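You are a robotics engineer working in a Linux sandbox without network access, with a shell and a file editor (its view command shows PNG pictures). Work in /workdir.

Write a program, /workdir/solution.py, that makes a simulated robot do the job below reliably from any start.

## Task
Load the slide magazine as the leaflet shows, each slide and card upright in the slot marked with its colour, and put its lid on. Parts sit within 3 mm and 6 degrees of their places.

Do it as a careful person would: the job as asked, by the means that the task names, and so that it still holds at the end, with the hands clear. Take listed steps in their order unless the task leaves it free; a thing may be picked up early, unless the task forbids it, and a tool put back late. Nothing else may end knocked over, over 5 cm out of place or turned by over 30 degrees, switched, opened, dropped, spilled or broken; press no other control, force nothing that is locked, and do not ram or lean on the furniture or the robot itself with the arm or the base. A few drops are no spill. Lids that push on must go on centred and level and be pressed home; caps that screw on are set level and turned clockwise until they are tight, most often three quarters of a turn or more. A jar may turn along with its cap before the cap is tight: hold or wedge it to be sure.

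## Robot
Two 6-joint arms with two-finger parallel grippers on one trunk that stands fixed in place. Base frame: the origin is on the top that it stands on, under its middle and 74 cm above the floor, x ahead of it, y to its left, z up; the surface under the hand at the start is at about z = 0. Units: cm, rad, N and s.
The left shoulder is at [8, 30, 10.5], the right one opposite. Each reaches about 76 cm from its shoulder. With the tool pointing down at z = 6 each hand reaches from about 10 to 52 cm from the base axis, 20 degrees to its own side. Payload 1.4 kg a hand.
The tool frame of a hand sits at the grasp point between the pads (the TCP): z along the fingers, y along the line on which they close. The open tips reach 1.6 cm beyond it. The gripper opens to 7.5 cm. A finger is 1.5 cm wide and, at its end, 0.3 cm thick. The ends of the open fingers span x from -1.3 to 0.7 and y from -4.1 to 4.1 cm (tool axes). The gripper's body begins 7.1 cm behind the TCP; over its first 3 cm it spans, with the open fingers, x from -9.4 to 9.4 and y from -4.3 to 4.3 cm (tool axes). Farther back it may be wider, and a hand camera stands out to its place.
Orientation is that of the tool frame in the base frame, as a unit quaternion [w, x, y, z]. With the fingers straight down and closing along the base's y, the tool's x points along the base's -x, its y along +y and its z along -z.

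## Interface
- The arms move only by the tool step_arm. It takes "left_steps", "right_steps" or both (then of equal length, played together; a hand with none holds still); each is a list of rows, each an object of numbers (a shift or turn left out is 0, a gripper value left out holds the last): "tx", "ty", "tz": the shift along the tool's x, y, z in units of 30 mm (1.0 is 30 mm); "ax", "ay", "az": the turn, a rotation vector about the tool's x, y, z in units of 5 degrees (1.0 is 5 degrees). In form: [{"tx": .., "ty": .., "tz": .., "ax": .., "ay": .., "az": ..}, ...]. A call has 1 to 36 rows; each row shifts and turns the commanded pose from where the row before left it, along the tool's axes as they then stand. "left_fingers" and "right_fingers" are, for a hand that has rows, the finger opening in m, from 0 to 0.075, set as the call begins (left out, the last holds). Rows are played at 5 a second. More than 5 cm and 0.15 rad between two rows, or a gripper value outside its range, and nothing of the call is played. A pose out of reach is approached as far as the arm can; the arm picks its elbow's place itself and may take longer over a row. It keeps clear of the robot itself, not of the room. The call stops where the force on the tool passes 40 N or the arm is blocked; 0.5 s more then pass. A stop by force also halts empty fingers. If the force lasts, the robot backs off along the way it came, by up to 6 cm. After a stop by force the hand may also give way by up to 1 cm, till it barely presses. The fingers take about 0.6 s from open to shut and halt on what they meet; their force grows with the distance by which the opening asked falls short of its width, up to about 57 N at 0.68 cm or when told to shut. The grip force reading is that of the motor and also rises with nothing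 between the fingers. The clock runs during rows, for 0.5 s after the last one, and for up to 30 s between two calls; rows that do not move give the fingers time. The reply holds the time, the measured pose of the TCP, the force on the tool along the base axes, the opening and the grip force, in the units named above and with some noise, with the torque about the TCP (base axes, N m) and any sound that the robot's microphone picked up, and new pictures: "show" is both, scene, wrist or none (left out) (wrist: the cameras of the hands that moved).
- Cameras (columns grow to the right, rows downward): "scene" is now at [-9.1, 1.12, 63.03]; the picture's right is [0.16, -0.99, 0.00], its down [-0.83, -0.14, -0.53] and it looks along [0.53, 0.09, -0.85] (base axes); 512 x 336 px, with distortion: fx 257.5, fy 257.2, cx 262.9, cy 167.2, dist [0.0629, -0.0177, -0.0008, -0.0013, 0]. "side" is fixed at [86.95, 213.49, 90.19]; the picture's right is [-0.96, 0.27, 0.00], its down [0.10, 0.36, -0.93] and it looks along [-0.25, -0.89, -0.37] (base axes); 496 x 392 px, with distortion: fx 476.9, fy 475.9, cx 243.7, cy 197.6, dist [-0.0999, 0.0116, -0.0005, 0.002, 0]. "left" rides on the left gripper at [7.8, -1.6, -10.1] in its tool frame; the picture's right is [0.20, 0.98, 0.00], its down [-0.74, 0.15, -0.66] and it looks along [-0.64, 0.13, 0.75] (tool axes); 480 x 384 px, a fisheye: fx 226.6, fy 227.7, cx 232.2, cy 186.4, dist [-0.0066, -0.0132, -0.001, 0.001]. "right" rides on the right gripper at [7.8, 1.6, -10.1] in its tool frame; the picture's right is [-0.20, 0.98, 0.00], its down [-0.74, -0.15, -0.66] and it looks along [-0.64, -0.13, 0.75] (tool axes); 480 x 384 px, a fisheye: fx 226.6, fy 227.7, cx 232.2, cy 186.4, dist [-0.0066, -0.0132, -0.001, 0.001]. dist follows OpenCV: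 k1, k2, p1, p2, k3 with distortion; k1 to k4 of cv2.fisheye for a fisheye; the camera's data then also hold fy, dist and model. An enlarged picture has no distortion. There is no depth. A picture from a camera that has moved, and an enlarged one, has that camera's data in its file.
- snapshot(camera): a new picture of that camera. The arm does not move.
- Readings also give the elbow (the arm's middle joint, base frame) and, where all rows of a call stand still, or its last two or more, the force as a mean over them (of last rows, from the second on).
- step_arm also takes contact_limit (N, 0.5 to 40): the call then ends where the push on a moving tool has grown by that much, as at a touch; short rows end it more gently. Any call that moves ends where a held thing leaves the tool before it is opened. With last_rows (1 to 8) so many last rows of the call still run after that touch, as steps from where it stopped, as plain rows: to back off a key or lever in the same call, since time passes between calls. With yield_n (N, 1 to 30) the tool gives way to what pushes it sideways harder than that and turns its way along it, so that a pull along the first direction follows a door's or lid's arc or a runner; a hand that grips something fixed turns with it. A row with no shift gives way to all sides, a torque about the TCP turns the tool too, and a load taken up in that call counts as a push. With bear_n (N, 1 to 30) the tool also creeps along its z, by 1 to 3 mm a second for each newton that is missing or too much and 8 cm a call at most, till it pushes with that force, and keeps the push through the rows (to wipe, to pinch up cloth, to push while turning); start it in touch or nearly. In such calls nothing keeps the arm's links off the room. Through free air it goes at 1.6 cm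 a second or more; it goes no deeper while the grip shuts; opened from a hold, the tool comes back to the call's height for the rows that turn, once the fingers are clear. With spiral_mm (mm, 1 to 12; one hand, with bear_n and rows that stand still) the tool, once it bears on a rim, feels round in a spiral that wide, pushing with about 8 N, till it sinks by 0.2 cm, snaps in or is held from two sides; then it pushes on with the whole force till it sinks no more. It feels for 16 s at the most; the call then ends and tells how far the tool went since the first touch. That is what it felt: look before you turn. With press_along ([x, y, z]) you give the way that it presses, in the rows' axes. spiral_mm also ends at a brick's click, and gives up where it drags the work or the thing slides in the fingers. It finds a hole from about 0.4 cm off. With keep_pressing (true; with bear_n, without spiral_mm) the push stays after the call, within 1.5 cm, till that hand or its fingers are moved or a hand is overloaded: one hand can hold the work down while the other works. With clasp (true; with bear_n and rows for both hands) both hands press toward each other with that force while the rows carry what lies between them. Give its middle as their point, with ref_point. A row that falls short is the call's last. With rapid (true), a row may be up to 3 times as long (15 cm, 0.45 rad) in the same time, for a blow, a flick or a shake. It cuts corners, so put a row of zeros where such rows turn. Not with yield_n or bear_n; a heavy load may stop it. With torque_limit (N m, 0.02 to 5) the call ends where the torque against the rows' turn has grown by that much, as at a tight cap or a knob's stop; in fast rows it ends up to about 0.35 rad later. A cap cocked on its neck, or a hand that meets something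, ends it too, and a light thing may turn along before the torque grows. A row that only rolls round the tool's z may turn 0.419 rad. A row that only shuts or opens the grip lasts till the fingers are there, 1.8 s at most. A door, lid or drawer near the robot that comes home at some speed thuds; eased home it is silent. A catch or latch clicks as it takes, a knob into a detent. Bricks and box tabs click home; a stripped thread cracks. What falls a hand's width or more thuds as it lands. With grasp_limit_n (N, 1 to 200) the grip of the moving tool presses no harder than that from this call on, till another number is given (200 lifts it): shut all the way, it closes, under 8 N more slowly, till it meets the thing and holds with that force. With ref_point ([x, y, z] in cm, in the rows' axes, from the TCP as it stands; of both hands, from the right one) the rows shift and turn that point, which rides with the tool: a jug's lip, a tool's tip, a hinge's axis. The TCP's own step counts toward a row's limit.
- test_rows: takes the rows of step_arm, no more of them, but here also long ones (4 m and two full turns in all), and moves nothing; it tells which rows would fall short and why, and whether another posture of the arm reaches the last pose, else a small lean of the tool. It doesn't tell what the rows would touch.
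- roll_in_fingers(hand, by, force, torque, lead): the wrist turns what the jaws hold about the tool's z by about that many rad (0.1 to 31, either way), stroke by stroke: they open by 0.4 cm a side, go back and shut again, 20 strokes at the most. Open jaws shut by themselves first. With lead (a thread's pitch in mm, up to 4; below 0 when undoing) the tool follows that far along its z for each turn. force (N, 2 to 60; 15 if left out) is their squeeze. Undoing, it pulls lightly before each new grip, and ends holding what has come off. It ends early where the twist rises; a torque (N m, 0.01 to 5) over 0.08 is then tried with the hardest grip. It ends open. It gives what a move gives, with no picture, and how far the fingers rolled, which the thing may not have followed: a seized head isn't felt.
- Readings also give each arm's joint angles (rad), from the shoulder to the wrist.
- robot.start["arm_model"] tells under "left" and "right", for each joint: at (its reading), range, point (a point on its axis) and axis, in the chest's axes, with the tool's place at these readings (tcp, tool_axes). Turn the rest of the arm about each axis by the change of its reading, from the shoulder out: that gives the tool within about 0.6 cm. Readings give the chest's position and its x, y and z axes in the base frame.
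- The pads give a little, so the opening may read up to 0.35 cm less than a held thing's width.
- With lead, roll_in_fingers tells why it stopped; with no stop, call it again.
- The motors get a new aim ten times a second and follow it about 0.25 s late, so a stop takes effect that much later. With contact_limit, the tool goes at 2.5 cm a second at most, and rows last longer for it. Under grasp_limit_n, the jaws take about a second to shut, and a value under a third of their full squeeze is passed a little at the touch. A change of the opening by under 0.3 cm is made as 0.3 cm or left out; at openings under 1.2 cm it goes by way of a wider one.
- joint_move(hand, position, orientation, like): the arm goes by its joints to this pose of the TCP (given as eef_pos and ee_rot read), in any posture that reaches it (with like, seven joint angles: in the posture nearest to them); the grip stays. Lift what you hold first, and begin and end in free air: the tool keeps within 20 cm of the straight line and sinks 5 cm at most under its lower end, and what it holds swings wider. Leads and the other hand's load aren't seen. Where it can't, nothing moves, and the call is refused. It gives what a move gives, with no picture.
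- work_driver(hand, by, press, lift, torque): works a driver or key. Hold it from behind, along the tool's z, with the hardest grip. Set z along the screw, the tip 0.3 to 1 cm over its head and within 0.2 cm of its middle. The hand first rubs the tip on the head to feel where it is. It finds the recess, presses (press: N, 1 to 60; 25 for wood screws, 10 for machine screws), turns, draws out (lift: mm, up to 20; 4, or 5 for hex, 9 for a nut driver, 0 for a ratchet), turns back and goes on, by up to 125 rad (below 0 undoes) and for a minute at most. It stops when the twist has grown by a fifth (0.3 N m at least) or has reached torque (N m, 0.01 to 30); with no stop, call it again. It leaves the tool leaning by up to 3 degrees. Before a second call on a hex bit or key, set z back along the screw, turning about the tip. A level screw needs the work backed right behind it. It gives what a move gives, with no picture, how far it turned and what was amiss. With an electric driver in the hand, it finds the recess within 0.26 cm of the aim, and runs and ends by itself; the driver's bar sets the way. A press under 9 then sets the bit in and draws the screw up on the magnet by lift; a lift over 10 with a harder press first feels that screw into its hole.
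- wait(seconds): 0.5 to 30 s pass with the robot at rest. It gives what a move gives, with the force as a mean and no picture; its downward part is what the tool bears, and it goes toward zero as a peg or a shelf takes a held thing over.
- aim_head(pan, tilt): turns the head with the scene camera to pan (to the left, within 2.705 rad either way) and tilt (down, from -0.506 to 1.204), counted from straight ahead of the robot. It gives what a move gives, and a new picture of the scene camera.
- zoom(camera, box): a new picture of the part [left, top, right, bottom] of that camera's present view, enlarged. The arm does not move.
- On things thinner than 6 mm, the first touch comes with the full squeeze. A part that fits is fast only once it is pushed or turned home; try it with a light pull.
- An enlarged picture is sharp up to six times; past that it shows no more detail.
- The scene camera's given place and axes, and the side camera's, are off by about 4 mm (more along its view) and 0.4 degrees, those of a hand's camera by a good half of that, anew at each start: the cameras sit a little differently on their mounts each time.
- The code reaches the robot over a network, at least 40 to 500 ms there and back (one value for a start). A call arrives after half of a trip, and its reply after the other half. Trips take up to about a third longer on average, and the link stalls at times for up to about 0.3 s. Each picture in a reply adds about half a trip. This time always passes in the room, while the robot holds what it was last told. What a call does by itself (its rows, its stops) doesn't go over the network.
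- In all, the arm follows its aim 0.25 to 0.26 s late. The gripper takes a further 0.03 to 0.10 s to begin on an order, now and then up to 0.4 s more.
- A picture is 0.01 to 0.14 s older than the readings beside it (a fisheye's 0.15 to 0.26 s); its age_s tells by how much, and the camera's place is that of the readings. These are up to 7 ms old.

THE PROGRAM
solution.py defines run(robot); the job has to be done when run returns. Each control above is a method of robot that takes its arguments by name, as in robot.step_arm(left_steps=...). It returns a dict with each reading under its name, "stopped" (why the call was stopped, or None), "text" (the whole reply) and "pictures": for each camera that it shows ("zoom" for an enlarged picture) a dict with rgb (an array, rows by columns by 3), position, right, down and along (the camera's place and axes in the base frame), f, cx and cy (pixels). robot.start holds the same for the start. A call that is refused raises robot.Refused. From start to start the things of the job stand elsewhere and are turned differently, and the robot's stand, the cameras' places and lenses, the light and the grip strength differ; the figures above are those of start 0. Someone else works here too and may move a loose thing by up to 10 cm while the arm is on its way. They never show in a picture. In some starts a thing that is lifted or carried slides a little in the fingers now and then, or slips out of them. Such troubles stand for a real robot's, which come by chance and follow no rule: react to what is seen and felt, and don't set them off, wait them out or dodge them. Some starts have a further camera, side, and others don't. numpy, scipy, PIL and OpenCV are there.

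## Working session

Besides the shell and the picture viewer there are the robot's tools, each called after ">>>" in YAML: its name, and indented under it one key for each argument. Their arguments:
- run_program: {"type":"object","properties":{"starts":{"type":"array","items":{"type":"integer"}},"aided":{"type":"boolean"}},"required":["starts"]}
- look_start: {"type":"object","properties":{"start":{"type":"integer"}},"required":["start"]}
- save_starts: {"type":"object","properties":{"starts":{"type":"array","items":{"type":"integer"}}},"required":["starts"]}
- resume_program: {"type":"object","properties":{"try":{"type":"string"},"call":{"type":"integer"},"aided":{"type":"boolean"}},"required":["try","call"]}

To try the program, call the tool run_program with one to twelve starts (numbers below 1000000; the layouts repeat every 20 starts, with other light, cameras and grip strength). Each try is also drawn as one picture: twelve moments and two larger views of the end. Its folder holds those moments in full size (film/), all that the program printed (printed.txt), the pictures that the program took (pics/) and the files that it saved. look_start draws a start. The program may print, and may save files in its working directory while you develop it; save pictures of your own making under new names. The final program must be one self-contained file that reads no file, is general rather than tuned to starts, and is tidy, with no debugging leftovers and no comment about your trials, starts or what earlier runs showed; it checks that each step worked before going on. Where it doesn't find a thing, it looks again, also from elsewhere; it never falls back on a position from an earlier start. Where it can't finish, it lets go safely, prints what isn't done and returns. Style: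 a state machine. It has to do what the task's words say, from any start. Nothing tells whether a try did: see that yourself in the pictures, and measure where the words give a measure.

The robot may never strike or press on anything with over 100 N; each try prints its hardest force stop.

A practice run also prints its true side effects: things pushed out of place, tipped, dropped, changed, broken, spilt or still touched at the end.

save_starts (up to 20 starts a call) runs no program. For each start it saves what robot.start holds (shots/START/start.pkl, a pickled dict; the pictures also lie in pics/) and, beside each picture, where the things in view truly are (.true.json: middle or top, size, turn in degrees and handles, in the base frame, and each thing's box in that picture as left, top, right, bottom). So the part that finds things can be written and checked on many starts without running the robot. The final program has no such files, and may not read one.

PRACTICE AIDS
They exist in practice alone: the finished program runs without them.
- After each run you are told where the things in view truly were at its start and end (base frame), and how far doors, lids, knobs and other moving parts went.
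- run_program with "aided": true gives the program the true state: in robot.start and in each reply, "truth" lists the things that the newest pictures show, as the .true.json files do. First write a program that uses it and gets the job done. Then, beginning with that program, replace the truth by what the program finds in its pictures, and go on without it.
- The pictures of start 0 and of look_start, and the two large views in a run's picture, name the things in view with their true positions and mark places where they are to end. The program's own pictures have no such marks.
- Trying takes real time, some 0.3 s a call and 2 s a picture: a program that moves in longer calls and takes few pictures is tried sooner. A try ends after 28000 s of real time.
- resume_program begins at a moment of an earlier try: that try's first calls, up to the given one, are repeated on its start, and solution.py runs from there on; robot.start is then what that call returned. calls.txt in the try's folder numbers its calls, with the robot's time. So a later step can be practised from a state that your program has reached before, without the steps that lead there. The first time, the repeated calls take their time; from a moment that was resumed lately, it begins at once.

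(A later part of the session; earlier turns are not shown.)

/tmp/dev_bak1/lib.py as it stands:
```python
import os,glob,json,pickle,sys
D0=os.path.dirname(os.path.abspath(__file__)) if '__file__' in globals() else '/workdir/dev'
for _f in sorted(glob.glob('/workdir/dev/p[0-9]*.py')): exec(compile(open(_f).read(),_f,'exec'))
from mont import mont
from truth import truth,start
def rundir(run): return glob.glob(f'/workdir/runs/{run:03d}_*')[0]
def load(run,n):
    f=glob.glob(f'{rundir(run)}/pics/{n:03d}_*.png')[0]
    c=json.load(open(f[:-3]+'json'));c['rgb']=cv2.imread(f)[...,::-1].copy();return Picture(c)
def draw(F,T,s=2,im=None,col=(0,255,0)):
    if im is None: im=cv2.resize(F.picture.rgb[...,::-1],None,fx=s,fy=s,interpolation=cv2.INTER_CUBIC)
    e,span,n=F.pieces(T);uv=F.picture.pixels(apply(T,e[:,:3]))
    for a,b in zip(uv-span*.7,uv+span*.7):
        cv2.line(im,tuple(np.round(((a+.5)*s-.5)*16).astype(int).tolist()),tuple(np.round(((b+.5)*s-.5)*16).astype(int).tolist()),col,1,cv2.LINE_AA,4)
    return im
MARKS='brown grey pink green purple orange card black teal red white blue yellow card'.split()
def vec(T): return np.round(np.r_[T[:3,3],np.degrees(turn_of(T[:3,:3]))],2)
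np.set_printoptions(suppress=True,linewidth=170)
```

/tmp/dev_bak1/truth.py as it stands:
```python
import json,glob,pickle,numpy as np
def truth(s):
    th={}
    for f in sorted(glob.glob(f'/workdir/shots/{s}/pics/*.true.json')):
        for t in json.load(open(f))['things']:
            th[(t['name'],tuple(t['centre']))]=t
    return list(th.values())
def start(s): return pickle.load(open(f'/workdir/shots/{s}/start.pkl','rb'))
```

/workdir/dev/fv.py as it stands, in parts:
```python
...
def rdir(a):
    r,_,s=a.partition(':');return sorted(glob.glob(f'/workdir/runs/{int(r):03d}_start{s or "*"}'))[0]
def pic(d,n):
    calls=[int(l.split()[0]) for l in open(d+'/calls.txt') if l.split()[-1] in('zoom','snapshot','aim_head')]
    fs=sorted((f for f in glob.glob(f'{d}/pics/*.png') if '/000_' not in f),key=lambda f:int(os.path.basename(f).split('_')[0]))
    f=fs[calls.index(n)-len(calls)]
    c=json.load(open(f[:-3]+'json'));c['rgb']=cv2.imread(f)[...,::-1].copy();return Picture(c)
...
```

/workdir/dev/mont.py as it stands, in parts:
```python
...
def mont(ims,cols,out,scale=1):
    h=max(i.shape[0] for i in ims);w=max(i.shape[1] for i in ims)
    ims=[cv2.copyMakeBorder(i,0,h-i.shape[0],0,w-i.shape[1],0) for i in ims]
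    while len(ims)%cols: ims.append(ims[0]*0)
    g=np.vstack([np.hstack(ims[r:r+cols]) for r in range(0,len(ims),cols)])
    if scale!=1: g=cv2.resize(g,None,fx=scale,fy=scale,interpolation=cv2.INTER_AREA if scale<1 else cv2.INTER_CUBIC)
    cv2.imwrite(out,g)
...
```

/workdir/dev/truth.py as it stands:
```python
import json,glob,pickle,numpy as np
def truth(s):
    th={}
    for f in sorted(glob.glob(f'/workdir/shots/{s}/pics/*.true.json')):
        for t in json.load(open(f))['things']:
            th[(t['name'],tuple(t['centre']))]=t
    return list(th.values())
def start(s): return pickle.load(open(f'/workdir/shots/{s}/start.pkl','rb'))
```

```bash
cd /workdir/dev; cat p8_plan.py
```

```text
# ---------------------------------------------------------------- parts, grips and plans

PADS = shift(0, 0, 1)
TILTS = np.radians(np.arange(-45, 76, 5))


class Grip:
    """A way to hold a part: the fingertips reach down to the level low, tilted about the line that they close on."""

    def __init__(self, yaw, tilt, along, low, width, opening, force, cost):
        R = turn([0, tilt, 0]) @ np.diag([1.0, -1, -1])
        self.T = flat(0, 0, yaw) @ pose(R, (along, 0, low + 0.65 * abs(np.sin(tilt))) - R @ (0.08, 0, TIP))
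        self.width, self.opening, self.force, self.cost = width, opening, force, cost + (tilt - 0.2) ** 2

    def spread(self, cm, degrees):
        """The spread of a held part's pose that goes with this spread between the pads."""
        return carried(spread_of(cm, degrees), inv(self.T @ PADS))


def families(yaw, *rest):
    """Two families of grips, with the camera on either side; those of one family differ only in their tilt."""
    return [[Grip(yaw + side, tilt, *rest) for tilt in TILTS] for side in (0, np.pi)]


class Part(Thing):
    """A thing that goes to its seat on the magazine. Heights are those of its foot above the seat."""

    def __init__(self, *thing):
        super().__init__(*thing)
        self.status, self.failed = "waiting", []

    @property
    def title(self):
        return self.name if self.name in ("lid", "card") else self.name + " slide"

    def surroundings(self, margin):
        return apply(self.T, self.shape.boxes[0].grown(margin).corners())

    def rise(self, T):
        """How far it has to be lifted from the pose T to pass over everything."""
        return CRUISE + 0.4 - apply(T, self.shape.corners())[:, 2].min()


class Slide(Part):
    foot, clear, mouth, free, aside = np.array([0, 0, -SLIDE[2]]), 3.7, 2.0, 1.0, -0.6
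    seating_force, seated = 3, carried(spread_of([0.06, 0.03, 0.03], [1.2, 0.5, 0.5]), shift(0, 0, 1.6))

    def __init__(self, belief, k, *place):
        super().__init__(belief, ORDER[k], slide_shape(ORDER[k]), *place)
        self.seat = slot(k)

    def sequels(self, way, ways):
        """The ways in which it can be taken on from the table: it only stands between fingers on its faces."""
        return [way] if way.grips[0].width < 1 else []

    def grips(self):
        force, cost = (3, 6) if self.name == "card" else (15, 3)
        return (families(0, 0, 1.4, 0.3, 2.4, 30, 0) + families(0, 1.5, 1.4, 0.3, 2.4, 30, 0.4)
                + families(np.pi / 2, 0, 1.3, 5.0, 7.0, force, cost))


class Lid(Part):
    foot, clear, mouth, free, aside, seat = np.zeros(3), 5.6, 1.4, 0.45, 0.0, LID_SEAT
    seating_force, seated = 25, spread_of([0.04, 0.04, 0.3], [1.5, 2, 0.4])

    def sequels(self, way, ways):
        return ways

    def grips(self):
        return families(np.pi / 2, 0, 5.85, 1.2, 4.0, 50, 0) + families(0, 0, 5.85, 5.0, 7.5, 50, 0.6)


class Plan:
    """An arm takes a part by a grip to a seat, in the frame of a base or else on the table; then another plan may follow."""

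    def __init__(self, arm, part, grip, base, seat, cost):
        self.arm, self.part, self.grip, self.base, self.seat = arm, part, grip, base, seat
        self.cost, self.then, self.tries, self.taps = cost, None, 0, 0

    def taking(self, height=0.0):
        return shift(0, 0, height) @ self.part.T @ self.grip.T

    def placing(self, height=0.0, aside=0.0):
        held = inv(self.part.local) if self.part.holder is self.arm else self.grip.T
        return (self.base.T if self.base else np.eye(4)) @ shift(0, aside, height) @ self.seat @ held

    def foot(self):
        """The held part's foot, in the tool frame."""
        return apply(self.part.local, self.part.foot)

    def offset(self):
        """Where the held part's foot is from its place, along the seat's axes."""
        return apply(inv(self.placing() @ self.part.local) @ self.part.T, self.part.foot) - self.part.foot

    def hover(self):
        """The tool's pose from which a dip takes the part's foot through the mouth of its seat."""
        arm = self.arm
        q = arm.solve(self.placing(self.part.mouth))[0]
        return arm.chain.forward(q - SHOULDER * max(0.018, 0.5 / arm.lever(q, self.foot()))) @ arm.mount

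    def lower(self, goal):
        """Lowers the held part to this height in a few dips, unless the arm stalls."""
        arm, mouth = self.arm, self.part.mouth
        lever = arm.lever(arm.q, self.foot())
        for _ in range(5):
            height = self.offset()[2]
            if height < goal + 0.25:
                break
            if height > mouth or lever > 28:
                arm.dip(self.foot(), height - max(goal, min(mouth - 0.01 * lever, height - 0.02 * lever)))
            else:
                arm.nudge(self.placing(max(goal, height - 0.5)), self.foot(), 0.15)
            if arm.stalled():
                break

    def holds(self):
        return abs(self.arm.opening + 0.03 - 0.98 * self.grip.width) < 0.17 + 0.03 * self.grip.width


class Way:
    """What it costs one arm to handle a part with each grip of a family."""

    def __init__(self, cell, part, arm, grips):
        self.cell, self.part, self.arm, self.grips = cell, part, arm, grips
        self.others = [thing for thing in cell.things if thing is not part]
        self.seats, magazine = (part.seat, part.seat @ HALF_TURN), cell.magazine.T
        far = max(0, np.linalg.norm(magazine[:3, 3] - arm.chain.foot) - 40) / 10
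        self.seating = np.array([self.effort(magazine @ seat, (part.free + 0.5, part.clear), grips[0].width)
                                 for seat in self.seats]) + far + 0.5 * (not arm.tuned)

    def effort(self, T, heights, opening):
        """How hard it is to hold the part at these heights over the pose T, and to lift it over everything."""
        held = np.array([grip.T for grip in self.grips])
        q, room = self.arm.solve(np.array([shift(0, 0, height) @ T @ held for height in (*heights, self.part.rise(T))]))
        gap, reached = np.full(room.shape, -1.0), room > 0
        if reached.any():
            gap[reached] = self.cell.clearance(self.arm, q[reached], self.others, opening=opening, alone=True)
        barred = (room < 0.02) | (gap < -0.4) if self.arm.held else (room < 0.06) | (gap < 0)
        cost = np.where(barred, np.inf, 0.05 / np.maximum(room, 0.01) + 0.3 / np.maximum(gap + 0.2, 0.05))
        return cost[:-1].max(0) + np.minimum(0.3 * cost[-1], 1.5)

    def taking(self, T):
        failed = [plan.grip.T for plan in self.part.failed if plan.arm is self.arm]
        return self.effort(T, (0, 3.0), self.grips[0].opening) + [
            grip.cost + 0.5 * sum(apart(grip.T, other)[1] < 0.2 for other in failed) for grip in self.grips]

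    def holding(self, plan):
        """No cost for the grip that a plan has the part in, and no way to the others."""
        return np.array([0 if plan.arm is self.arm and np.allclose(grip.T, plan.grip.T) else np.inf for grip in self.grips])

    def onward(self, costs):
        """The best plan to the part's seat, where each grip has cost this much so far."""
        total = self.seating + costs
        seat, grip = np.unravel_index(total.argmin(), total.shape)
        return Plan(self.arm, self.part, self.grips[grip], self.cell.magazine, self.seats[seat], total.min())

    def stopovers(self, costs):
        """Plans that stand the part on the bare table, in easy reach."""
        chain, boxes = self.arm.chain, self.cell.obstacles(self.arm, self.others)
        half = self.part.shape.boxes[0].half[:2] + 2
        footprint = grid(*np.outer(half, np.linspace(-1, 1, 5)), [0])
        for reach, swing, yaw in grid([24, 30, 36, 42], chain.side * np.arange(-0.8, 1.1, 0.2), np.arange(8) * np.pi / 4):
            spot = flat(*apply(flat(*chain.foot[:2], swing), (reach, 0, 0))[:2], swing + yaw, -self.part.foot[2])
            points = apply(spot, footprint) * [1, 1, 0]
            if all(box.distance(points).min() > 1 for box in boxes) and self.cell.on_table(points):
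                total = costs + self.taking(spot)
                if total.min() < np.inf:
                    yield Plan(self.arm, self.part, self.grips[total.argmin()], None, spot, total.min())


def best_plan(cell, part, plan=None, final=True):
    """The best plan for a part, from where it stands or from the grip of a plan; if not final, just to the table."""
    ways = [Way(cell, part, arm, grips) for arm in cell.arms for grips in part.grips()]
    starts = {way: way.holding(plan) if plan else way.taking(part.T) for way in ways}
    plans = [way.onward(starts[way]) for way in ways if final]
    if all(plan.cost == np.inf for plan in plans):
        for way in ways:
            sequels = [sequel for sequel in part.sequels(way, ways) if sequel.seating.min() < np.inf]
            for stop in way.stopovers(starts[way]) if starts[way].min() < np.inf and (sequels or not final) else ():
                if final:
                    stop.then = min((sequel.onward(sequel.taking(stop.seat)) for sequel in sequels), key=lambda p: p.cost)
                    stop.cost += stop.then.cost
                plans.append(stop)
    plans = [plan for plan in plans if plan.cost < np.inf]
    if not plans:
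        raise Trouble(f"the {part.title} can't be brought to its place")
    return min(plans, key=lambda plan: plan.cost)
```

```bash
cd /workdir/dev; cat p9_job.py; cat devlog.py; cat fv.py; cat sm.py
```

```text
# ---------------------------------------------------------------- the job

ASKEW = spread_of([0.15, 0.2, 0.6], [0, 5, 0])
LEANING = carried(spread_of([0.1, 0.15, 0.02], [5, 0.2, 2]), shift(0, 0, SLIDE[2]))
MOST_TROUBLES = 20


class Job(Cell):
    """Each state does one step, checks it, and returns the next state."""

    def __init__(self, robot):
        super().__init__(robot)
        self.magazine, self.lid, self.parts, self.plan, self.troubles = None, None, [], None, 0

    def run(self):
        state = self.start
        while state:
            try:
                state = state()
            except (Trouble, self.robot.Refused) as trouble:
                print("Trouble:", trouble)
                self.troubles += 1
                state = self.recover if self.troubles < MOST_TROUBLES + 3 else self.report

    # ---- looks

    def see_magazine(self, arm):
        self.belief.loosen(self.magazine, JOSTLED)
        picture = arm.picture(apply(self.magazine.T, grid([-5.2, 5.2], [-7, 7], [DECK])))
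        if not self.see(arm, picture, self.magazine, 0.45, STANDING):
            raise Trouble("the magazine isn't where it was")

    def see_held(self):
        plan, arm, part = self.plan, self.plan.arm, self.plan.part
        if not plan.holds():
            raise Trouble(f"the {part.title} has left the fingers")
        picture = arm.picture(part.surroundings(0.9))
        return self.see(arm, picture, part, 0.45, plan.grip.spread([0.35, 0, 0.35], [0, 5, 0]))

    def see_part(self, margin):
        """Looks at the part to be taken, and at what it stands in; tells how far from its known place it was."""
        arm, part = self.plan.arm, self.plan.part
        base, before = part.holder or part, inv(arm.T) @ part.T
        self.belief.loosen(base, JOSTLED)
        picture = arm.picture(part.surroundings(margin))
        if not self.see(arm, picture, base, 0.35, STANDING) or part.holder and not self.see(arm, picture, part, 0.3):
            raise Trouble(f"the {part.title} isn't where it was")
        return apart(before, inv(arm.T) @ part.T)[0]

    def find(self, kind, name, shape, **options):
        T, close, eye = self.seek(shape, self.things, **options)
        if T is None:
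            raise Trouble(f"the {name} isn't in sight")
        self.things.append(kind(self.belief, name, shape, T, STANDING))
        return self.things[-1], close, inv(eye) @ T

    # ---- states

    def start(self):
        for arm in self.arms:
            arm.find_fingers()
        return self.survey

    def survey(self):
        """Finds the things on the table, and tells the slides apart by their colours."""
        self.things, self.parts, misfits, seats = [], [], [], []
        for arm in self.arms:
            self.park(arm)
        self.head.aim(0, 1.0)
        self.overview = self.head.wide
        self.leaflet = self.find(Thing, "leaflet", leaflet_shape(), margin=0)[0]
        self.magazine = self.find(Thing, "magazine", magazine_shape())[0]
        for _ in range(2):
            rack, close, T = self.find(Thing, "rack", loaded(rack_shape(), [("slide", seat) for seat in SEATS]))
            hiding = [box.at(T).grown(-0.03) for box in rack.shape.boxes]
            misfits += [colour_misfits(close, T @ seat, hiding) for seat in SEATS]
            seats += [(seat, IN_GROOVE, rack) for seat in SEATS]
            rack.shape = rack_shape()
        self.lid = self.find(Lid, "lid", lid_shape(), yaw=25)[0]
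        costs = np.array(misfits)[:, [list(PALETTE).index(name) for name in ORDER]]
        slides = [Slide(self.belief, k, *seats[i]) for k, i in zip(*linear_sum_assignment(costs.T))]
        self.things, self.parts = self.things[1:] + slides, slides + [self.lid]
        return self.choose

    def choose(self):
        """Plans for the next part in the leaflet's order."""
        part = next((part for part in self.parts if part.status != "done"), None)
        held = any(arm.held for arm in self.arms)
        if not held and (not part or part.status == "lost" or self.troubles >= MOST_TROUBLES):
            return self.finish
        if part.status == "placed":
            return self.inspect
        self.plan = best_plan(self, part, self.plan if held else None, self.troubles < MOST_TROUBLES)
        self.park(self.other(self.plan.arm))
        return self.carry if held else self.approach if self.plan.arm.tuned else self.tune

    def tune(self):
        """Learns the errors of an arm's readings from views of the magazine."""
        plan = self.plan.then or self.plan
        for height, aside in ((7.5, -3), (6, 2)):
            self.travel(plan.arm, plan.arm.solve(plan.arm.raised(plan.placing(0, aside), 4, height))[0], plan.grip.opening)
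            self.see_magazine(plan.arm)
        self.plan.arm.tuned = True
        return self.choose

    def approach(self):
        plan, arm = self.plan, self.plan.arm
        self.travel(arm, arm.solve(plan.taking(3.3))[0], plan.grip.opening)
        if self.see_part(4.0) > 1.5:
            return self.choose
        arm.go(plan.taking(1.6), plan.taking())
        return self.grasp

    def grasp(self):
        plan, arm, part, grip = self.plan, self.plan.arm, self.plan.part, self.plan.grip
        if self.see_part(1.8) > 1.0:
            raise Trouble(f"the {part.title} has moved")
        arm.settle(plan.taking(), (0, 0, TIP), 0.15, 3)
        arm.grip(0, 6, grasp_limit_n=grip.force)
        if not plan.holds():
            raise Trouble(f"the fingers missed the {part.title}")
        off = untwist(inv(arm.T @ PADS) @ plan.taking() @ PADS) * [1, 0, 1, 0, 1, 0]
        part.put(PADS @ twist(off) @ inv(grip.T @ PADS), grip.spread([0.1, 0.01, 0.08], [0.3, 0.8, 0.3]), arm)
        arm.held = part
        arm.go(shift(0, 0, 2) @ arm.T, arm.raised(arm.T, 2.5, part.rise(part.T)), speed=1.5)
        self.see_held()
        return self.carry

    def carry(self):
        plan, arm, part = self.plan, self.plan.arm, self.plan.part
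        over = plan.placing(0, part.aside)
        self.travel(arm, arm.solve(arm.raised(over, part.clear, part.rise(over @ part.local)))[0])
        self.see_held()
        if not plan.base:
            return self.set_down
        before = inv(arm.T) @ self.magazine.T
        self.see_magazine(arm)
        return self.choose if apart(before, inv(arm.T) @ self.magazine.T)[0] > 1.5 else self.align

    def align(self):
        plan, arm, part = self.plan, self.plan.arm, self.plan.part
        arm.go(plan.placing(part.clear, part.aside), plan.hover())
        self.see_held()
        self.see_magazine(arm)
        arm.settle(plan.hover(), plan.foot(), 0.1)
        return self.insert

    def insert(self):
        """Lowers the part into the mouth of its seat; where it catches, lifts it for a fresh look."""
        plan, arm, part = self.plan, self.plan.arm, self.plan.part
        plan.lower(part.free)
        self.see_held()
        self.see_magazine(arm)
        _, aside, height = plan.offset()
        if height < part.free + 0.45 and abs(aside) < 0.35:
            return self.press if part is self.lid else self.release
        plan.tries += 1
        if plan.tries == 4:
            raise Trouble(f"the {part.title} doesn't go in")
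        arm.go(shift(0, 0, part.clear - height) @ arm.T)
        return self.align

    def press(self):
        for force in (4, 10, 18, 25, 10, 0):
            self.plan.arm.push(force)
        return self.release

    def release(self):
        plan, arm, part = self.plan, self.plan.arm, self.plan.part
        arm.let_go(plan.grip.width + 0.6)
        part.put(plan.seat, part.seated, self.magazine)
        part.status = "placed"
        arm.go(shift(0, 0, 2.8) @ arm.T, speed=1.5)
        return self.inspect

    def inspect(self):
        """Checks, from where the camera sees it aslant, that the part stands in its seat."""
        plan, arm, part = self.plan, self.plan.arm, self.plan.part
        above = plan.placing(2.8 + part.free)
        side = np.sign((inv(part.T) @ above @ arm.lens)[1, 3]) * part.T[:3, 1]
        views = [shift(*aside * side) @ above for aside in (3, -6, 6, 0)]
        for view in [view for view in views if self.free(arm, view)] or [arm.T]:
            self.travel(arm, arm.solve(view)[0], plan.grip.width + 0.6)
            self.see_magazine(arm)
            if self.see(arm, arm.picture(part.surroundings(0.9)), part, 0.5, ASKEW):
                along, aside, height = (inv(plan.seat) @ part.local)[:3, 3]
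                if max(abs(along), abs(aside), height) < 0.35:
                    part.status = "done"
                    return self.choose
                if max(abs(along), abs(aside)) < 0.5 and plan.taps < 2:
                    return self.tap
                part.status = "waiting"
                raise Trouble(f"the {part.title} stands beside its seat")
        part.status = "lost"
        raise Trouble(f"the {part.title} isn't in its seat")

    def tap(self):
        """Pushes a part that stands too high down with the shut fingertips."""
        plan, arm, part = self.plan, self.plan.arm, self.plan.part
        plan.taps += 1
        top = apply(part.T, part.shape.corners()[:, 2].max() * UP)
        R = plan.placing()[:3, :3]
        over = pose(R, top + 1.2 * UP - TIP * R[:, 2])
        arm.go(shift(0, 0, 1) @ over, over, opening=0)
        arm.dip((0, 0, TIP), 1.2 + (inv(plan.seat) @ part.local)[2, 3])
        arm.push(part.seating_force)
        arm.go(shift(0, 0, 2.5) @ arm.T)
        part.put(plan.seat, part.seated, self.magazine)
        return self.inspect

    def set_down(self):
        """Stands the part on the table; a slide stays between the fingers while the hand tilts to its next grip."""
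        plan, arm, part = self.plan, self.plan.arm, self.plan.part
        arm.go(plan.placing(3), plan.placing(1.2))
        plan.lower(-0.4)
        self.see_held()
        T = levelled(part.T, -part.foot[2])
        arm.let_go(plan.grip.width + 0.6)
        part.put(T, JOSTLED + LEANING * (part is not self.lid))
        if plan.then and part is not self.lid:
            self.plan = plan.then
            arm.go(self.plan.taking())
            return self.grasp
        arm.go(shift(0, 0, 3) @ arm.T)
        return self.choose

    def recover(self):
        """Lifts the hand off the work and clears the view."""
        if not self.plan:
            return self.survey if self.troubles < 3 else self.report
        plan, arm, part = self.plan, self.plan.arm, self.plan.part
        if not arm.in_step:
            arm.sync()
        if arm.held and not plan.holds():
            part.put(part.T, STANDING)
            arm.held = None
        if part.status == "waiting" and not arm.held:
            part.failed.append(plan)
        if not arm.held and arm.opening < plan.grip.width + 0.4:
            arm.let_go(plan.grip.width + 0.6)
        lowest = apply(part.T, part.foot)[2] if arm.held else arm.T[2, 3] - TIP
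        if lowest < CRUISE:
            arm.go(arm.raised(arm.T, 1, CRUISE + 1 - lowest))
        for arm in self.arms:
            self.park(arm)
        return self.search

    def search(self):
        """Checks the things that stand on the table, and finds those again that have been moved."""
        for thing in self.things:
            shape = self.outline(thing)[0]
            if not thing.holder and not self.see(self.head, self.head.picture(apply(thing.T, 1.2 * shape.corners())),
                                                 thing, 0.4, STANDING):
                T = self.seek(shape, [other for other in self.things if not other.holder and other is not thing], yaw=15)[0]
                if T is None:
                    raise Trouble(f"the {thing.name} isn't in sight")
                thing.put(T, STANDING)
        return self.choose

    def finish(self):
        for arm in self.arms:
            self.park(arm)
        return self.report

    def report(self):
        missing = [part.title for part in self.parts if part.status != "done"] if self.parts else ["all the parts"]
        print("Not in place: " + ", ".join(missing) if missing else "The magazine is loaded and its lid is on.")


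def run(robot):
    Job(robot).run()


# ---- dev logging
import time, pickle as _pickle, os as _os, traceback as _tb, io as _io
np.set_printoptions(suppress=True,linewidth=170)
_D=dict(n=0,clock=0,truth=None,fits=[],k=0)
def _log(*a):
    with open('log.txt','a') as f: print(f"[{_D['n']} {_D['clock']:.0f}s]",*a,file=f)
def _vec(T): return np.round(np.r_[T[:3,3],np.degrees(turn_of(T[:3,:3]))],2)
def _mr(v): return np.round(np.array(v)*1000).astype(int)
class _Rec:
    def __init__(s,robot): s._r=robot;s.start=robot.start;s.Refused=robot.Refused
    def __getattr__(s,name):
        f=getattr(s._r,name)
        def call(**kw):
            try: r=f(**kw)
            except s.Refused as e: _log('REFUSED',name,e);raise
            _D['n']+=1;_D['clock']=r.get('clock',_D['clock'])
            if r.get('truth'): _D['truth']=r['truth']
            if r.get('stopped'): _log('STOPPED',name,r['stopped'])
            t=[l for l in (r.get('text') or '').split('\n') if 'sound' in l or 'heard' in l]
            if t: _log('SOUND',t)
            _D['last']=r
            return r
        return call
class _P(_pickle.Pickler):
    def persistent_id(s,o):
        if isinstance(o,_Rec): return 'robot'
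        if isinstance(o,type) and globals().get(o.__name__) is o and o.__module__==Job.__module__: return o.__name__
class _U(_pickle.Unpickler):
    def persistent_load(s,k): return _D['robot'] if k=='robot' else globals()[k]
def _dump(o,f):
    def red(x): return (_new,(type(x),),x.__dict__)
    with open(f,'wb') as h: _P(h).dump(o)
_print=print
def print(*a,**k):
    if 'file' not in k: _log('PRINT',*a)
    _print(*a,**k)
_see=Cell.see;_find=Fitter.find
def _s(self,viewer,picture,thing,*a,**kw):
    _D['ctx']=(self,viewer,thing)
    try: return _see(self,viewer,picture,thing,*a,**kw)
    finally: _D['ctx']=None
Cell.see=_s
def _f(F,S,*a,**kw):
    t=time.process_time();m=_find(F,S,*a,**kw)
    if not _D.get('ctx'): return m
    self,viewer,thing=_D['ctx'];_D['k']+=1;w='W' if getattr(F,'used',0) else ' ';F.used=1;d=untwist(inv(F.T)@m.T)
    _log(f"  #{_D['k']} {w} {thing.name:8s} s={m.score:.2f} c={m.colour:.2f} n={F.pieces(m.T)[0][:,12].sum():.0f} d={_vec(inv(F.T)@m.T)} sd={np.round(np.sqrt(np.diag(S))[:3],2)} x2={d@np.linalg.solve(S,d):.0f}")
    _os.makedirs('fits',exist_ok=True);kids=self.outline(thing)[1][1:]
    np.savez(f"fits/{_D['k']:04d}",n=_D['n'],name=thing.name,T=F.T,S=S,fit=m.T,score=m.score,eye=viewer.eye,held=thing.holder is viewer,
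        kids=[o.name for o in kids],kidT=[o.local for o in kids],hide=np.array([np.r_[b.T.ravel(),b.half] for b in F.hiding]))
    return m
Fitter.find=_f
_nudge=Arm.nudge
def _n(self,T,point,*a,**kw):
    e=lambda:np.round(np.r_[apply(self.T,point)-apply(T,point),np.degrees(turn_of(self.T[:3,:3]@T[:3,:3].T))],2)
    b,q,l=e(),self.read,self.aim-self.read;r=_nudge(self,T,point,*a,**kw)
    _log('    nudge',b,'->',e(),_mr(self.read-q),'lag',_mr(l),_mr(self.aim-self.read),self.reply.get(self.hand+'_ft_force'));return r
Arm.nudge=_n
_pic=Arm.picture
def _p(self,*a):
    T=self.T;r=_pic(self,*a);d=self.T[:3,3]-T[:3,3]
    if np.abs(d).max()>.12: _log('    creep',np.round(d,2))
    return r
Arm.picture=_p
_dip=Arm.dip
def _d(self,point,down):
    j=_D['job'];p=j.plan;e=lambda:np.round(np.r_[p.offset(),_vec(inv(p.placing()@p.part.local)@p.part.T)[3:]],2)
    b,q,l=e(),self.read,self.aim-self.read;r=_dip(self,point,down)
    _log(f'    dip {down:.2f}',b,'->',e(),_mr(self.read-q),'lag',_mr(l),_mr(self.aim-self.read),_mr(self.lag[:,1]),self.reply.get(self.hand+'_ft_force'));return r
Arm.dip=_d
def _state(name):
    f=getattr(Job,name)
    def g(self,*a,**kw):
        p=self.plan;info=''
        if p:
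            info=f'{p.arm.hand} {p.part.name} op={p.arm.opening}'
            if name=='approach': info+=f' grip={_vec(p.grip.T)} cost={p.cost:.2f} q={np.round(p.arm.solve(p.taking())[0],2)}'
            if p.part.holder is p.arm or p.part.holder is p.base: info+=f' off={_vec(inv((p.base.T if p.base else np.eye(4))@p.seat)@p.part.T)}'
        if name=='choose' and p and p.part.status=='done': info+=' DONE'
        _log(name.upper(),info)
        if name=='choose' and _D.get('save',True):
            for o in [self.head.wide,self.overview]+[a.wide for a in self.arms]: o.blurs={}
            for a_ in self.arms: a_.reply={k:v for k,v in a_.reply.items() if k!='pictures'}
            _os.makedirs('cp',exist_ok=True);_dump(self,f"cp/{_D['n']}.pkl")
        if name in _HOOKS: 
            r=_HOOKS[name](self)
            if r is not None: return r or None
        return f(self,*a,**kw)
    setattr(Job,name,g)
_HOOKS={};_RESUME=None
for _s in STATES if 'STATES' in globals() else 'survey choose tune approach grasp carry align insert release recover relocate inspect search press finish tap regrasp set_down give_up'.split():
    if hasattr(Job,_s): _state(_s)
def run(robot):
    r=_D['robot']=_Rec(robot);t=time.process_time()
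    try:
        if _RESUME:
            job=_U(open(_RESUME,'rb')).load();_D['n']=int(_RESUME.split('/')[-1][:-4]);Job.start=lambda self:self.choose
        else: job=Job(r)
        _D['job']=job;job.run()
    except Exception: _log(_tb.format_exc());print(_tb.format_exc()[-600:])
    _log('TRUTH',_D['truth'])
    _log('END cpu',time.process_time()-t)
_route=Cell.route
def _r(self,arm,goal,opening):
    t=time.process_time();p=_route(self,arm,goal,opening);t=time.process_time()-t
    _log(f'    route {t:.1f}s len {np.linalg.norm(np.diff(p,axis=0),axis=1).sum():.2f}/{np.linalg.norm(p[0]-p[-1]):.2f} floor {self.clearance(arm,p,floor=CRUISE,opening=opening)[[0,-1]].round(1)} {self.clearance(arm,p,floor=CRUISE,opening=opening).min():.1f} things {self.clearance(arm,p,self.things,opening=opening).min():.1f}')
    return p
Cell.route=_r
"""fv.py run[:start] cols scale fit numbers -> v/a.png"""
from lib import *
def rdir(a):
    r,_,s=a.partition(':');return sorted(glob.glob(f'/workdir/runs/{int(r):03d}_start{s or "*"}'))[0]
def pic(d,n):
    calls=[int(l.split()[0]) for l in open(d+'/calls.txt') if l.split()[-1] in('zoom','snapshot','aim_head')]
    fs=sorted((f for f in glob.glob(f'{d}/pics/*.png') if '/000_' not in f),key=lambda f:int(os.path.basename(f).split('_')[0]))
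    f=fs[calls.index(n)-len(calls)]
    c=json.load(open(f[:-3]+'json'));c['rgb']=cv2.imread(f)[...,::-1].copy();return Picture(c)
def shape_of(n): return {'magazine':magazine_shape,'rack':rack_shape,'lid':lid_shape}.get(n,lambda:slide_shape(n))()
def fit(d,k):
    z=dict(np.load(f'{d}/fits/{k:04d}.npz'));z['name']=str(z['name']);z['pic']=pic(d,int(z['n']))
    hide=[Box(h[:16].reshape(4,4),h[16:]) for h in z['hide']];shape=shape_of(z['name']);kids=list(zip(z.get('kids',[]),z.get('kidT',[])))
    if z['name']=='rack' and 'kids' not in z:
        from reach import SEAT
        rk='A' if (z['eye']@z['T'])[0,3]>40 else 'B';keep=[]
        for b in hide:
            L=inv(z['T'])@b.T
            if abs(b.half[1]-.13)<.01 and abs(abs(L[1,3])-3.3)<.5 and abs(L[0,3])<14:
                if b.half[0]>2: kids+=[(n.rstrip('AB'),shift(x,3.3 if u else -3.3,4.5 if u else 3.3)) for n,(r,x,u) in SEAT.items() if r==rk and abs(x-L[0,3])<1 and u==(L[1,3]>0)]
            else: keep.append(b)
        hide=keep
    if kids: shape=loaded(shape,[(str(n),T) for n,T in kids])
    z['F']=Fitter(z['pic'],shape,z['T'],hide);return z
if __name__=='__main__':
    d=rdir(sys.argv[1]);ims=[];s=float(sys.argv[3])
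    for a in sys.argv[4:]:
        z=fit(d,int(a.rstrip('r')));im=cv2.resize(z['pic'].rgb[...,::-1],None,fx=s,fy=s,interpolation=cv2.INTER_CUBIC if s>1 else cv2.INTER_AREA)
        if os.environ.get('REFIT'): m=z['F'].find(z['S']);z['fit'],z['score']=m.T,m.score
        if a[-1]!='r': draw(z['F'],z['T'],s,im,(0,0,255));draw(z['F'],z['fit'],s,im)
        ims.append(cv2.putText(im,f"{a} {z['name']} {z['score']:.2f}",(3,16),0,.5,(255,0,255),2))
    mont(ims,int(sys.argv[2]),'/workdir/v/a.png')
"""sm.py run: summary of each start's log"""
import sys,glob,re
for d in sorted(glob.glob(f'/workdir/runs/{int(sys.argv[1]):03d}_start{sys.argv[2] if len(sys.argv)>2 else "*"}')):
    L=open(d+'/log.txt').read().split('\n');out=[];prev=None;state='';cur=''
    for l in L:
        m=re.match(r'\[(\d+) (\d+)s\] (.*)',l)
        if not m: 
            if l.strip(): out.append(l[:100])
            continue
        n,t=int(m[1]),m[3]
        w=t.split()[0]
        if w.isupper() and w not in('PRINT','STOPPED','SOUND','REFUSED','END','TRUTH'): state=w
        if w=='APPROACH': out.append(f"|{n}:{t.split()[1][0]}-{t.split()[2][:3]}")
        elif w=='INSERT': out.append('i')
        elif w in('SET_DOWN','TAP','RECOVER'): out.append(w.lower())
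        elif w in('PRINT','STOPPED','SOUND','REFUSED','END'): out.append(f'<{n} {t[:90]}>')
        elif w=='CHOOSE' and 'DONE' in t:
            v=[float(x) for x in re.search(r'off=\[(.*?)\]',t)[1].split()]
            if abs(v[2])>.2 or abs(v[1])>.2: out.append(f'(END {v})')
        f=re.match(r'\s+#(\d+) (W| ) (\w+)\s+s=(\S+) c=(\S+) n=\S+ d=\[(.*?)\]',t)
        if f:
            s,c,dv=float(f[4]),float(f[5]),[float(x) for x in f[6].split()]
            if f[2]=='W':
                if s+c>prev[0]+prev[1]+.07 and (max(abs(x) for x in dv[:3])>.3 or max(abs(x) for x in dv[3:])>3): out.append(f'{{{state[:3].lower()} #{f[1]} {f[3][:3]} {prev[0]:.2f}>{s:.2f} {[round(x,1) for x in dv]}}}')
                elif s<.45: out.append(f'{{{state[:3].lower()} #{f[1]} {f[3][:3]} low {s}}}')
            elif s<.35: out.append(f'{{#{f[1]} {f[3][:3]} {s}}}')
            prev=(s,c)
    print(d.split('/')[-1],' '.join(out))
```

```bash
cd /workdir/dev; cat lib.py; cat mock.py; ls /workdir/runs | tail -20; ls /workdir/shots 2>/dev/null | head -40; nproc
```

```text
import os,glob,json,pickle,sys,time
D0=os.path.dirname(os.path.abspath(__file__)) if '__file__' in globals() else '/workdir/dev'
for _f in sorted(glob.glob('/workdir/dev/p[0-9]*.py')): exec(compile(open(_f).read(),_f,'exec'))
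from mont import mont
from truth import truth,start
def rundir(run): return glob.glob(f'/workdir/runs/{run:03d}_*')[0]
def load(run,n):
    f=glob.glob(f'{rundir(run)}/pics/{n:03d}_*.png')[0]
    c=json.load(open(f[:-3]+'json'));c['rgb']=cv2.imread(f)[...,::-1].copy();return Picture(c)
def draw(F,T,s=2,im=None,col=(0,255,0)):
    if im is None: im=cv2.resize(F.picture.rgb[...,::-1],None,fx=s,fy=s,interpolation=cv2.INTER_CUBIC)
    e,span,n=F.pieces(T);uv=F.picture.pixels(apply(T,e[:,:3]))
    for a,b in zip(uv-span*.7,uv+span*.7):
        cv2.line(im,tuple(np.round(((a+.5)*s-.5)*16).astype(int).tolist()),tuple(np.round(((b+.5)*s-.5)*16).astype(int).tolist()),col,1,cv2.LINE_AA,4)
    return im
MARKS='brown grey pink green purple orange card black teal red white blue yellow card'.split()
def vec(T): return np.round(np.r_[T[:3,3],np.degrees(turn_of(T[:3,:3]))],2)
np.set_printoptions(suppress=True,linewidth=170)
import sys,os
from lib import *
import reach
from mock0 import Mock
def prepare(n,G):
    """perfect perception"""
    racks,sl,mag,lid=reach.layout(n)
    def see(self,viewer,picture,thing,least,doubt=None): return True
    G['Cell'].see=see
    G['Arm'].find_fingers=lambda s:None
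    def survey(c):
        S=np.eye(6)*1e-6;B=c.belief;g=lambda k:G[k]
        for a in c.arms: c.park(a)
        P=c.overview=c.head.wide;sh=g('leaflet_shape')()
        ms=[Fitter(P,sh,inv(P.T)@T).find(spread_of([1.5,1.5,.4],[.4,.4,6]),1,1000) for T in sweep(P,P.T,sh,3,0)]
        c.leaflet=g('Thing')(B,'leaflet',sh,levelled(P.T@max(ms,key=lambda m:m.score+m.colour).T),S)
        c.magazine=g('Thing')(B,'magazine',g('magazine_shape')(),mag,S);c.lid=g('Lid')(B,'lid',g('lid_shape')(),lid,S)
        R={k:g('Thing')(B,'rack',g('rack_shape')(),T,S) for k,T in racks.items()}
        s=[g('Slide')(B,k,inv(racks[reach.SEAT[m][0]])@sl[m],S,R[reach.SEAT[m][0]]) for k,m in enumerate(reach.RORDER)]
        c.things=[c.magazine,c.lid,*R.values(),*s];c.parts=s+[c.lid];return c.choose
    G['Job'].survey=survey
    G['Arm'].push=lambda *a:None
if __name__=='__main__':
    n=int(sys.argv[1]);G={'__name__':'sol'};exec(compile(open('../solution.py').read(),'solution.py','exec'),G);prepare(n,G)
    os.makedirs('/tmp/mock',exist_ok=True);os.chdir('/tmp/mock');open('log.txt','w')
    class M(Mock):
        def step_arm(s,**k):
            for h in s.C:
                if h+'_fingers' in k: s.o[h]=k[h+'_fingers']*100 or G['_D']['job'].plan.grip.width-.07
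            return super().step_arm(**k)
    G['run'](M(n))
021_start17
021_start2
021_start4
021_start9
022_start0
022_start1
022_start13
022_start3
022_start5
022_start9
023_start106
023_start207
023_start25
023_start310
023_start411
023_start512
023_start614
023_start715
023_start816
023_start918
0
1
10
11
12
13
14
15
16
17
18
2
3
4
5
6
7
8
9
2
```

```bash
cd /workdir; head -30 runs/023_start207/log.txt | cut -c1-200; head -70 runs/023_start207/calls.txt; ls runs/023_start207/pics | head -80
```

```text
[4 3s] SURVEY 
[5 4s]     route 0.0s len 1.01/1.01 floor [ 2.3 11.1] 2.3 things 9.7
[7 9s]     route 0.0s len 1.63/1.63 floor [ 3.  11.1] 3.0 things 10.8
[30 44s]     route 0.0s len 1.10/1.10 floor [11.1  7. ] 7.0 things 7.0
[35 51s]     route 0.0s len 0.89/0.89 floor [7. 7.] 7.0 things 7.0
[40 57s]     route 0.0s len 0.90/0.90 floor [6.9 7. ] 6.9 things 6.9
[45 64s]     route 0.0s len 1.10/1.10 floor [ 7.1 11.1] 7.1 things 7.1
[46 71s]     route 0.0s len 1.10/1.10 floor [11.1  7.3] 7.3 things 7.3
[51 75s]     route 0.0s len 0.89/0.89 floor [7.3 7.3] 7.3 things 7.3
[56 81s]     route 0.0s len 0.90/0.90 floor [7.2 7.3] 7.2 things 7.2
[61 87s]     route 0.0s len 1.10/1.10 floor [ 7.3 11.1] 7.3 things 7.3
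[62 94s] PRINT Trouble: the lid isn't in sight
[62 94s] RECOVER 
[62 94s] SURVEY 
[84 125s]     route 0.0s len 1.10/1.10 floor [11.  7.] 7.0 things 7.0
[89 131s]     route 0.0s len 0.90/0.90 floor [7. 7.] 7.0 things 7.0
[94 138s]     route 0.0s len 0.90/0.90 floor [6.9 7. ] 6.9 things 6.9
[99 144s]     route 0.0s len 1.10/1.10 floor [ 7.  11.1] 7.0 things 7.0
[100 151s]     route 0.0s len 1.10/1.10 floor [11.1  7.3] 7.3 things 7.3
[105 155s]     route 0.0s len 0.89/0.89 floor [7.3 7.3] 7.3 things 7.3
[110 161s]     route 0.0s len 0.91/0.91 floor [7.2 7.3] 7.2 things 7.2
[115 167s]     route 0.0s len 1.10/1.10 floor [ 7.3 11.1] 7.3 things 7.3
[116 174s] PRINT Trouble: the lid isn't in sight
[116 174s] RECOVER 
[116 174s] SURVEY 
[138 202s]     route 0.0s len 1.09/1.09 floor [11.1  7. ] 7.0 things 7.0
[143 209s]     route 0.0s len 0.90/0.90 floor [7. 7.] 7.0 things 7.0
[146 215s]     route 0.0s len 0.63/0.63 floor [ 6.9 11.1] 6.9 things 6.9
[147 220s] CHOOSE 
[147 220s] TUNE right brown op=7.49
1 1.6 s wait
2 1.6 s snapshot
3 3.4 s wait
4 3.4 s snapshot
5 4.4 s joint_move
6 8.4 s step_arm
7 9.2 s joint_move
8 13.9 s step_arm
9 15.0 s aim_head
10 16.1 s aim_head
11 18.4 s aim_head
12 18.5 s zoom
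13 20.2 s aim_head
14 22.3 s zoom
15 24.3 s aim_head
16 27.4 s zoom
17 30.5 s aim_head
18 32.7 s zoom
19 35.6 s aim_head
20 36.6 s zoom
21 37.1 s zoom
22 37.7 s zoom
23 39.7 s aim_head
24 40.7 s zoom
25 41.2 s zoom
26 41.7 s zoom
27 44.2 s aim_head
28 45.4 s zoom
29 45.9 s zoom
30 46.5 s zoom
31 50.9 s step_arm
32 51.0 s snapshot
33 52.2 s zoom
34 52.8 s zoom
35 53.4 s zoom
36 57.2 s step_arm
37 57.2 s snapshot
38 58.5 s zoom
39 59.2 s zoom
40 60.0 s zoom
41 63.8 s step_arm
42 63.8 s snapshot
43 65.0 s zoom
44 65.7 s zoom
45 66.3 s zoom
46 70.9 s step_arm
47 74.9 s step_arm
48 74.9 s snapshot
49 76.1 s zoom
50 76.7 s zoom
51 77.4 s zoom
52 81.1 s step_arm
53 81.1 s snapshot
54 82.3 s zoom
55 82.9 s zoom
56 83.5 s zoom
57 87.3 s step_arm
58 87.3 s snapshot
59 88.4 s zoom
60 89.1 s zoom
61 89.7 s zoom
62 94.1 s step_arm
63 95.6 s aim_head
64 96.7 s aim_head
65 98.9 s aim_head
66 99.0 s zoom
67 100.6 s aim_head
68 102.5 s zoom
69 104.5 s aim_head
70 107.6 s zoom
000_left.json
000_left.png
000_right.json
000_right.png
000_scene.json
000_scene.png
000_side.json
000_side.png
002_left.json
002_left.png
004_right.json
004_right.png
011_scene.json
011_scene.png
012_scene.json
012_scene.png
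013_scene.json
013_scene.png
014_zoom.json
014_zoom.png
015_scene.json
015_scene.png
016_zoom.json
016_zoom.png
017_scene.json
017_scene.png
018_zoom.json
018_zoom.png
019_scene.json
019_scene.png
020_zoom.json
020_zoom.png
021_scene.json
021_scene.png
022_zoom.json
022_zoom.png
023_zoom.json
023_zoom.png
024_zoom.json
024_zoom.png
025_scene.json
025_scene.png
026_zoom.json
026_zoom.png
027_zoom.json
027_zoom.png
028_zoom.json
028_zoom.png
029_scene.json
029_scene.png
030_zoom.json
030_zoom.png
031_zoom.json
031_zoom.png
032_zoom.json
032_zoom.png
035_left.json
035_left.png
036_zoom.json
036_zoom.png
037_zoom.json
037_zoom.png
038_zoom.json
038_zoom.png
041_left.json
041_left.png
042_zoom.json
042_zoom.png
043_zoom.json
043_zoom.png
044_zoom.json
044_zoom.png
047_left.json
047_left.png
048_zoom.json
048_zoom.png
049_zoom.json
049_zoom.png
050_zoom.json
050_zoom.png
```

```bash
cd /workdir/dev; cat mont.py; cat truth.py; cat > pv.py <<'E'
"""pv.py run:start cols scale calls -> v/a.png"""
from fv import *
d=rdir(sys.argv[1]);s=float(sys.argv[3]);ims=[]
for a in sys.argv[4:]:
    im=cv2.resize(pic(d,int(a)).rgb[...,::-1],None,fx=s,fy=s,interpolation=cv2.INTER_CUBIC if s>1 else cv2.INTER_AREA)
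    ims.append(cv2.putText(im,a,(3,16),0,.5,(255,0,255),2))
mont(ims,int(sys.argv[2]),'/workdir/v/a.png')
E
python3 pv.py 23:207 4 0.8 19 20 21 22 23 24 25 26 27 28 29 30
```

```text
import sys,cv2,numpy as np
def mont(ims,cols,out,scale=1):
    h=max(i.shape[0] for i in ims);w=max(i.shape[1] for i in ims)
    ims=[cv2.copyMakeBorder(i,0,h-i.shape[0],0,w-i.shape[1],0) for i in ims]
    while len(ims)%cols: ims.append(ims[0]*0)
    g=np.vstack([np.hstack(ims[r:r+cols]) for r in range(0,len(ims),cols)])
    if scale!=1: g=cv2.resize(g,None,fx=scale,fy=scale,interpolation=cv2.INTER_AREA if scale<1 else cv2.INTER_CUBIC)
    cv2.imwrite(out,g)
if __name__=='__main__':
    import glob
    d,cols,scale=sys.argv[1],int(sys.argv[2]),float(sys.argv[3])
    ims=[]
    for n in sys.argv[4:]:
        for f in sorted(glob.glob(f'{d}/pics/{int(n):03d}_*.png')):
            ims.append(cv2.putText(cv2.imread(f),n,(3,16),0,0.55,(255,0,255),2))
    mont(ims,cols,'/workdir/v/a.png',scale)
import json,glob,pickle,numpy as np
def truth(s):
    th={}
    for f in sorted(glob.glob(f'/workdir/shots/{s}/pics/*.true.json')):
        for t in json.load(open(f))['things']:
            th[(t['name'],tuple(t['centre']))]=t
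    return list(th.values())
def start(s): return pickle.load(open(f'/workdir/shots/{s}/start.pkl','rb'))
```

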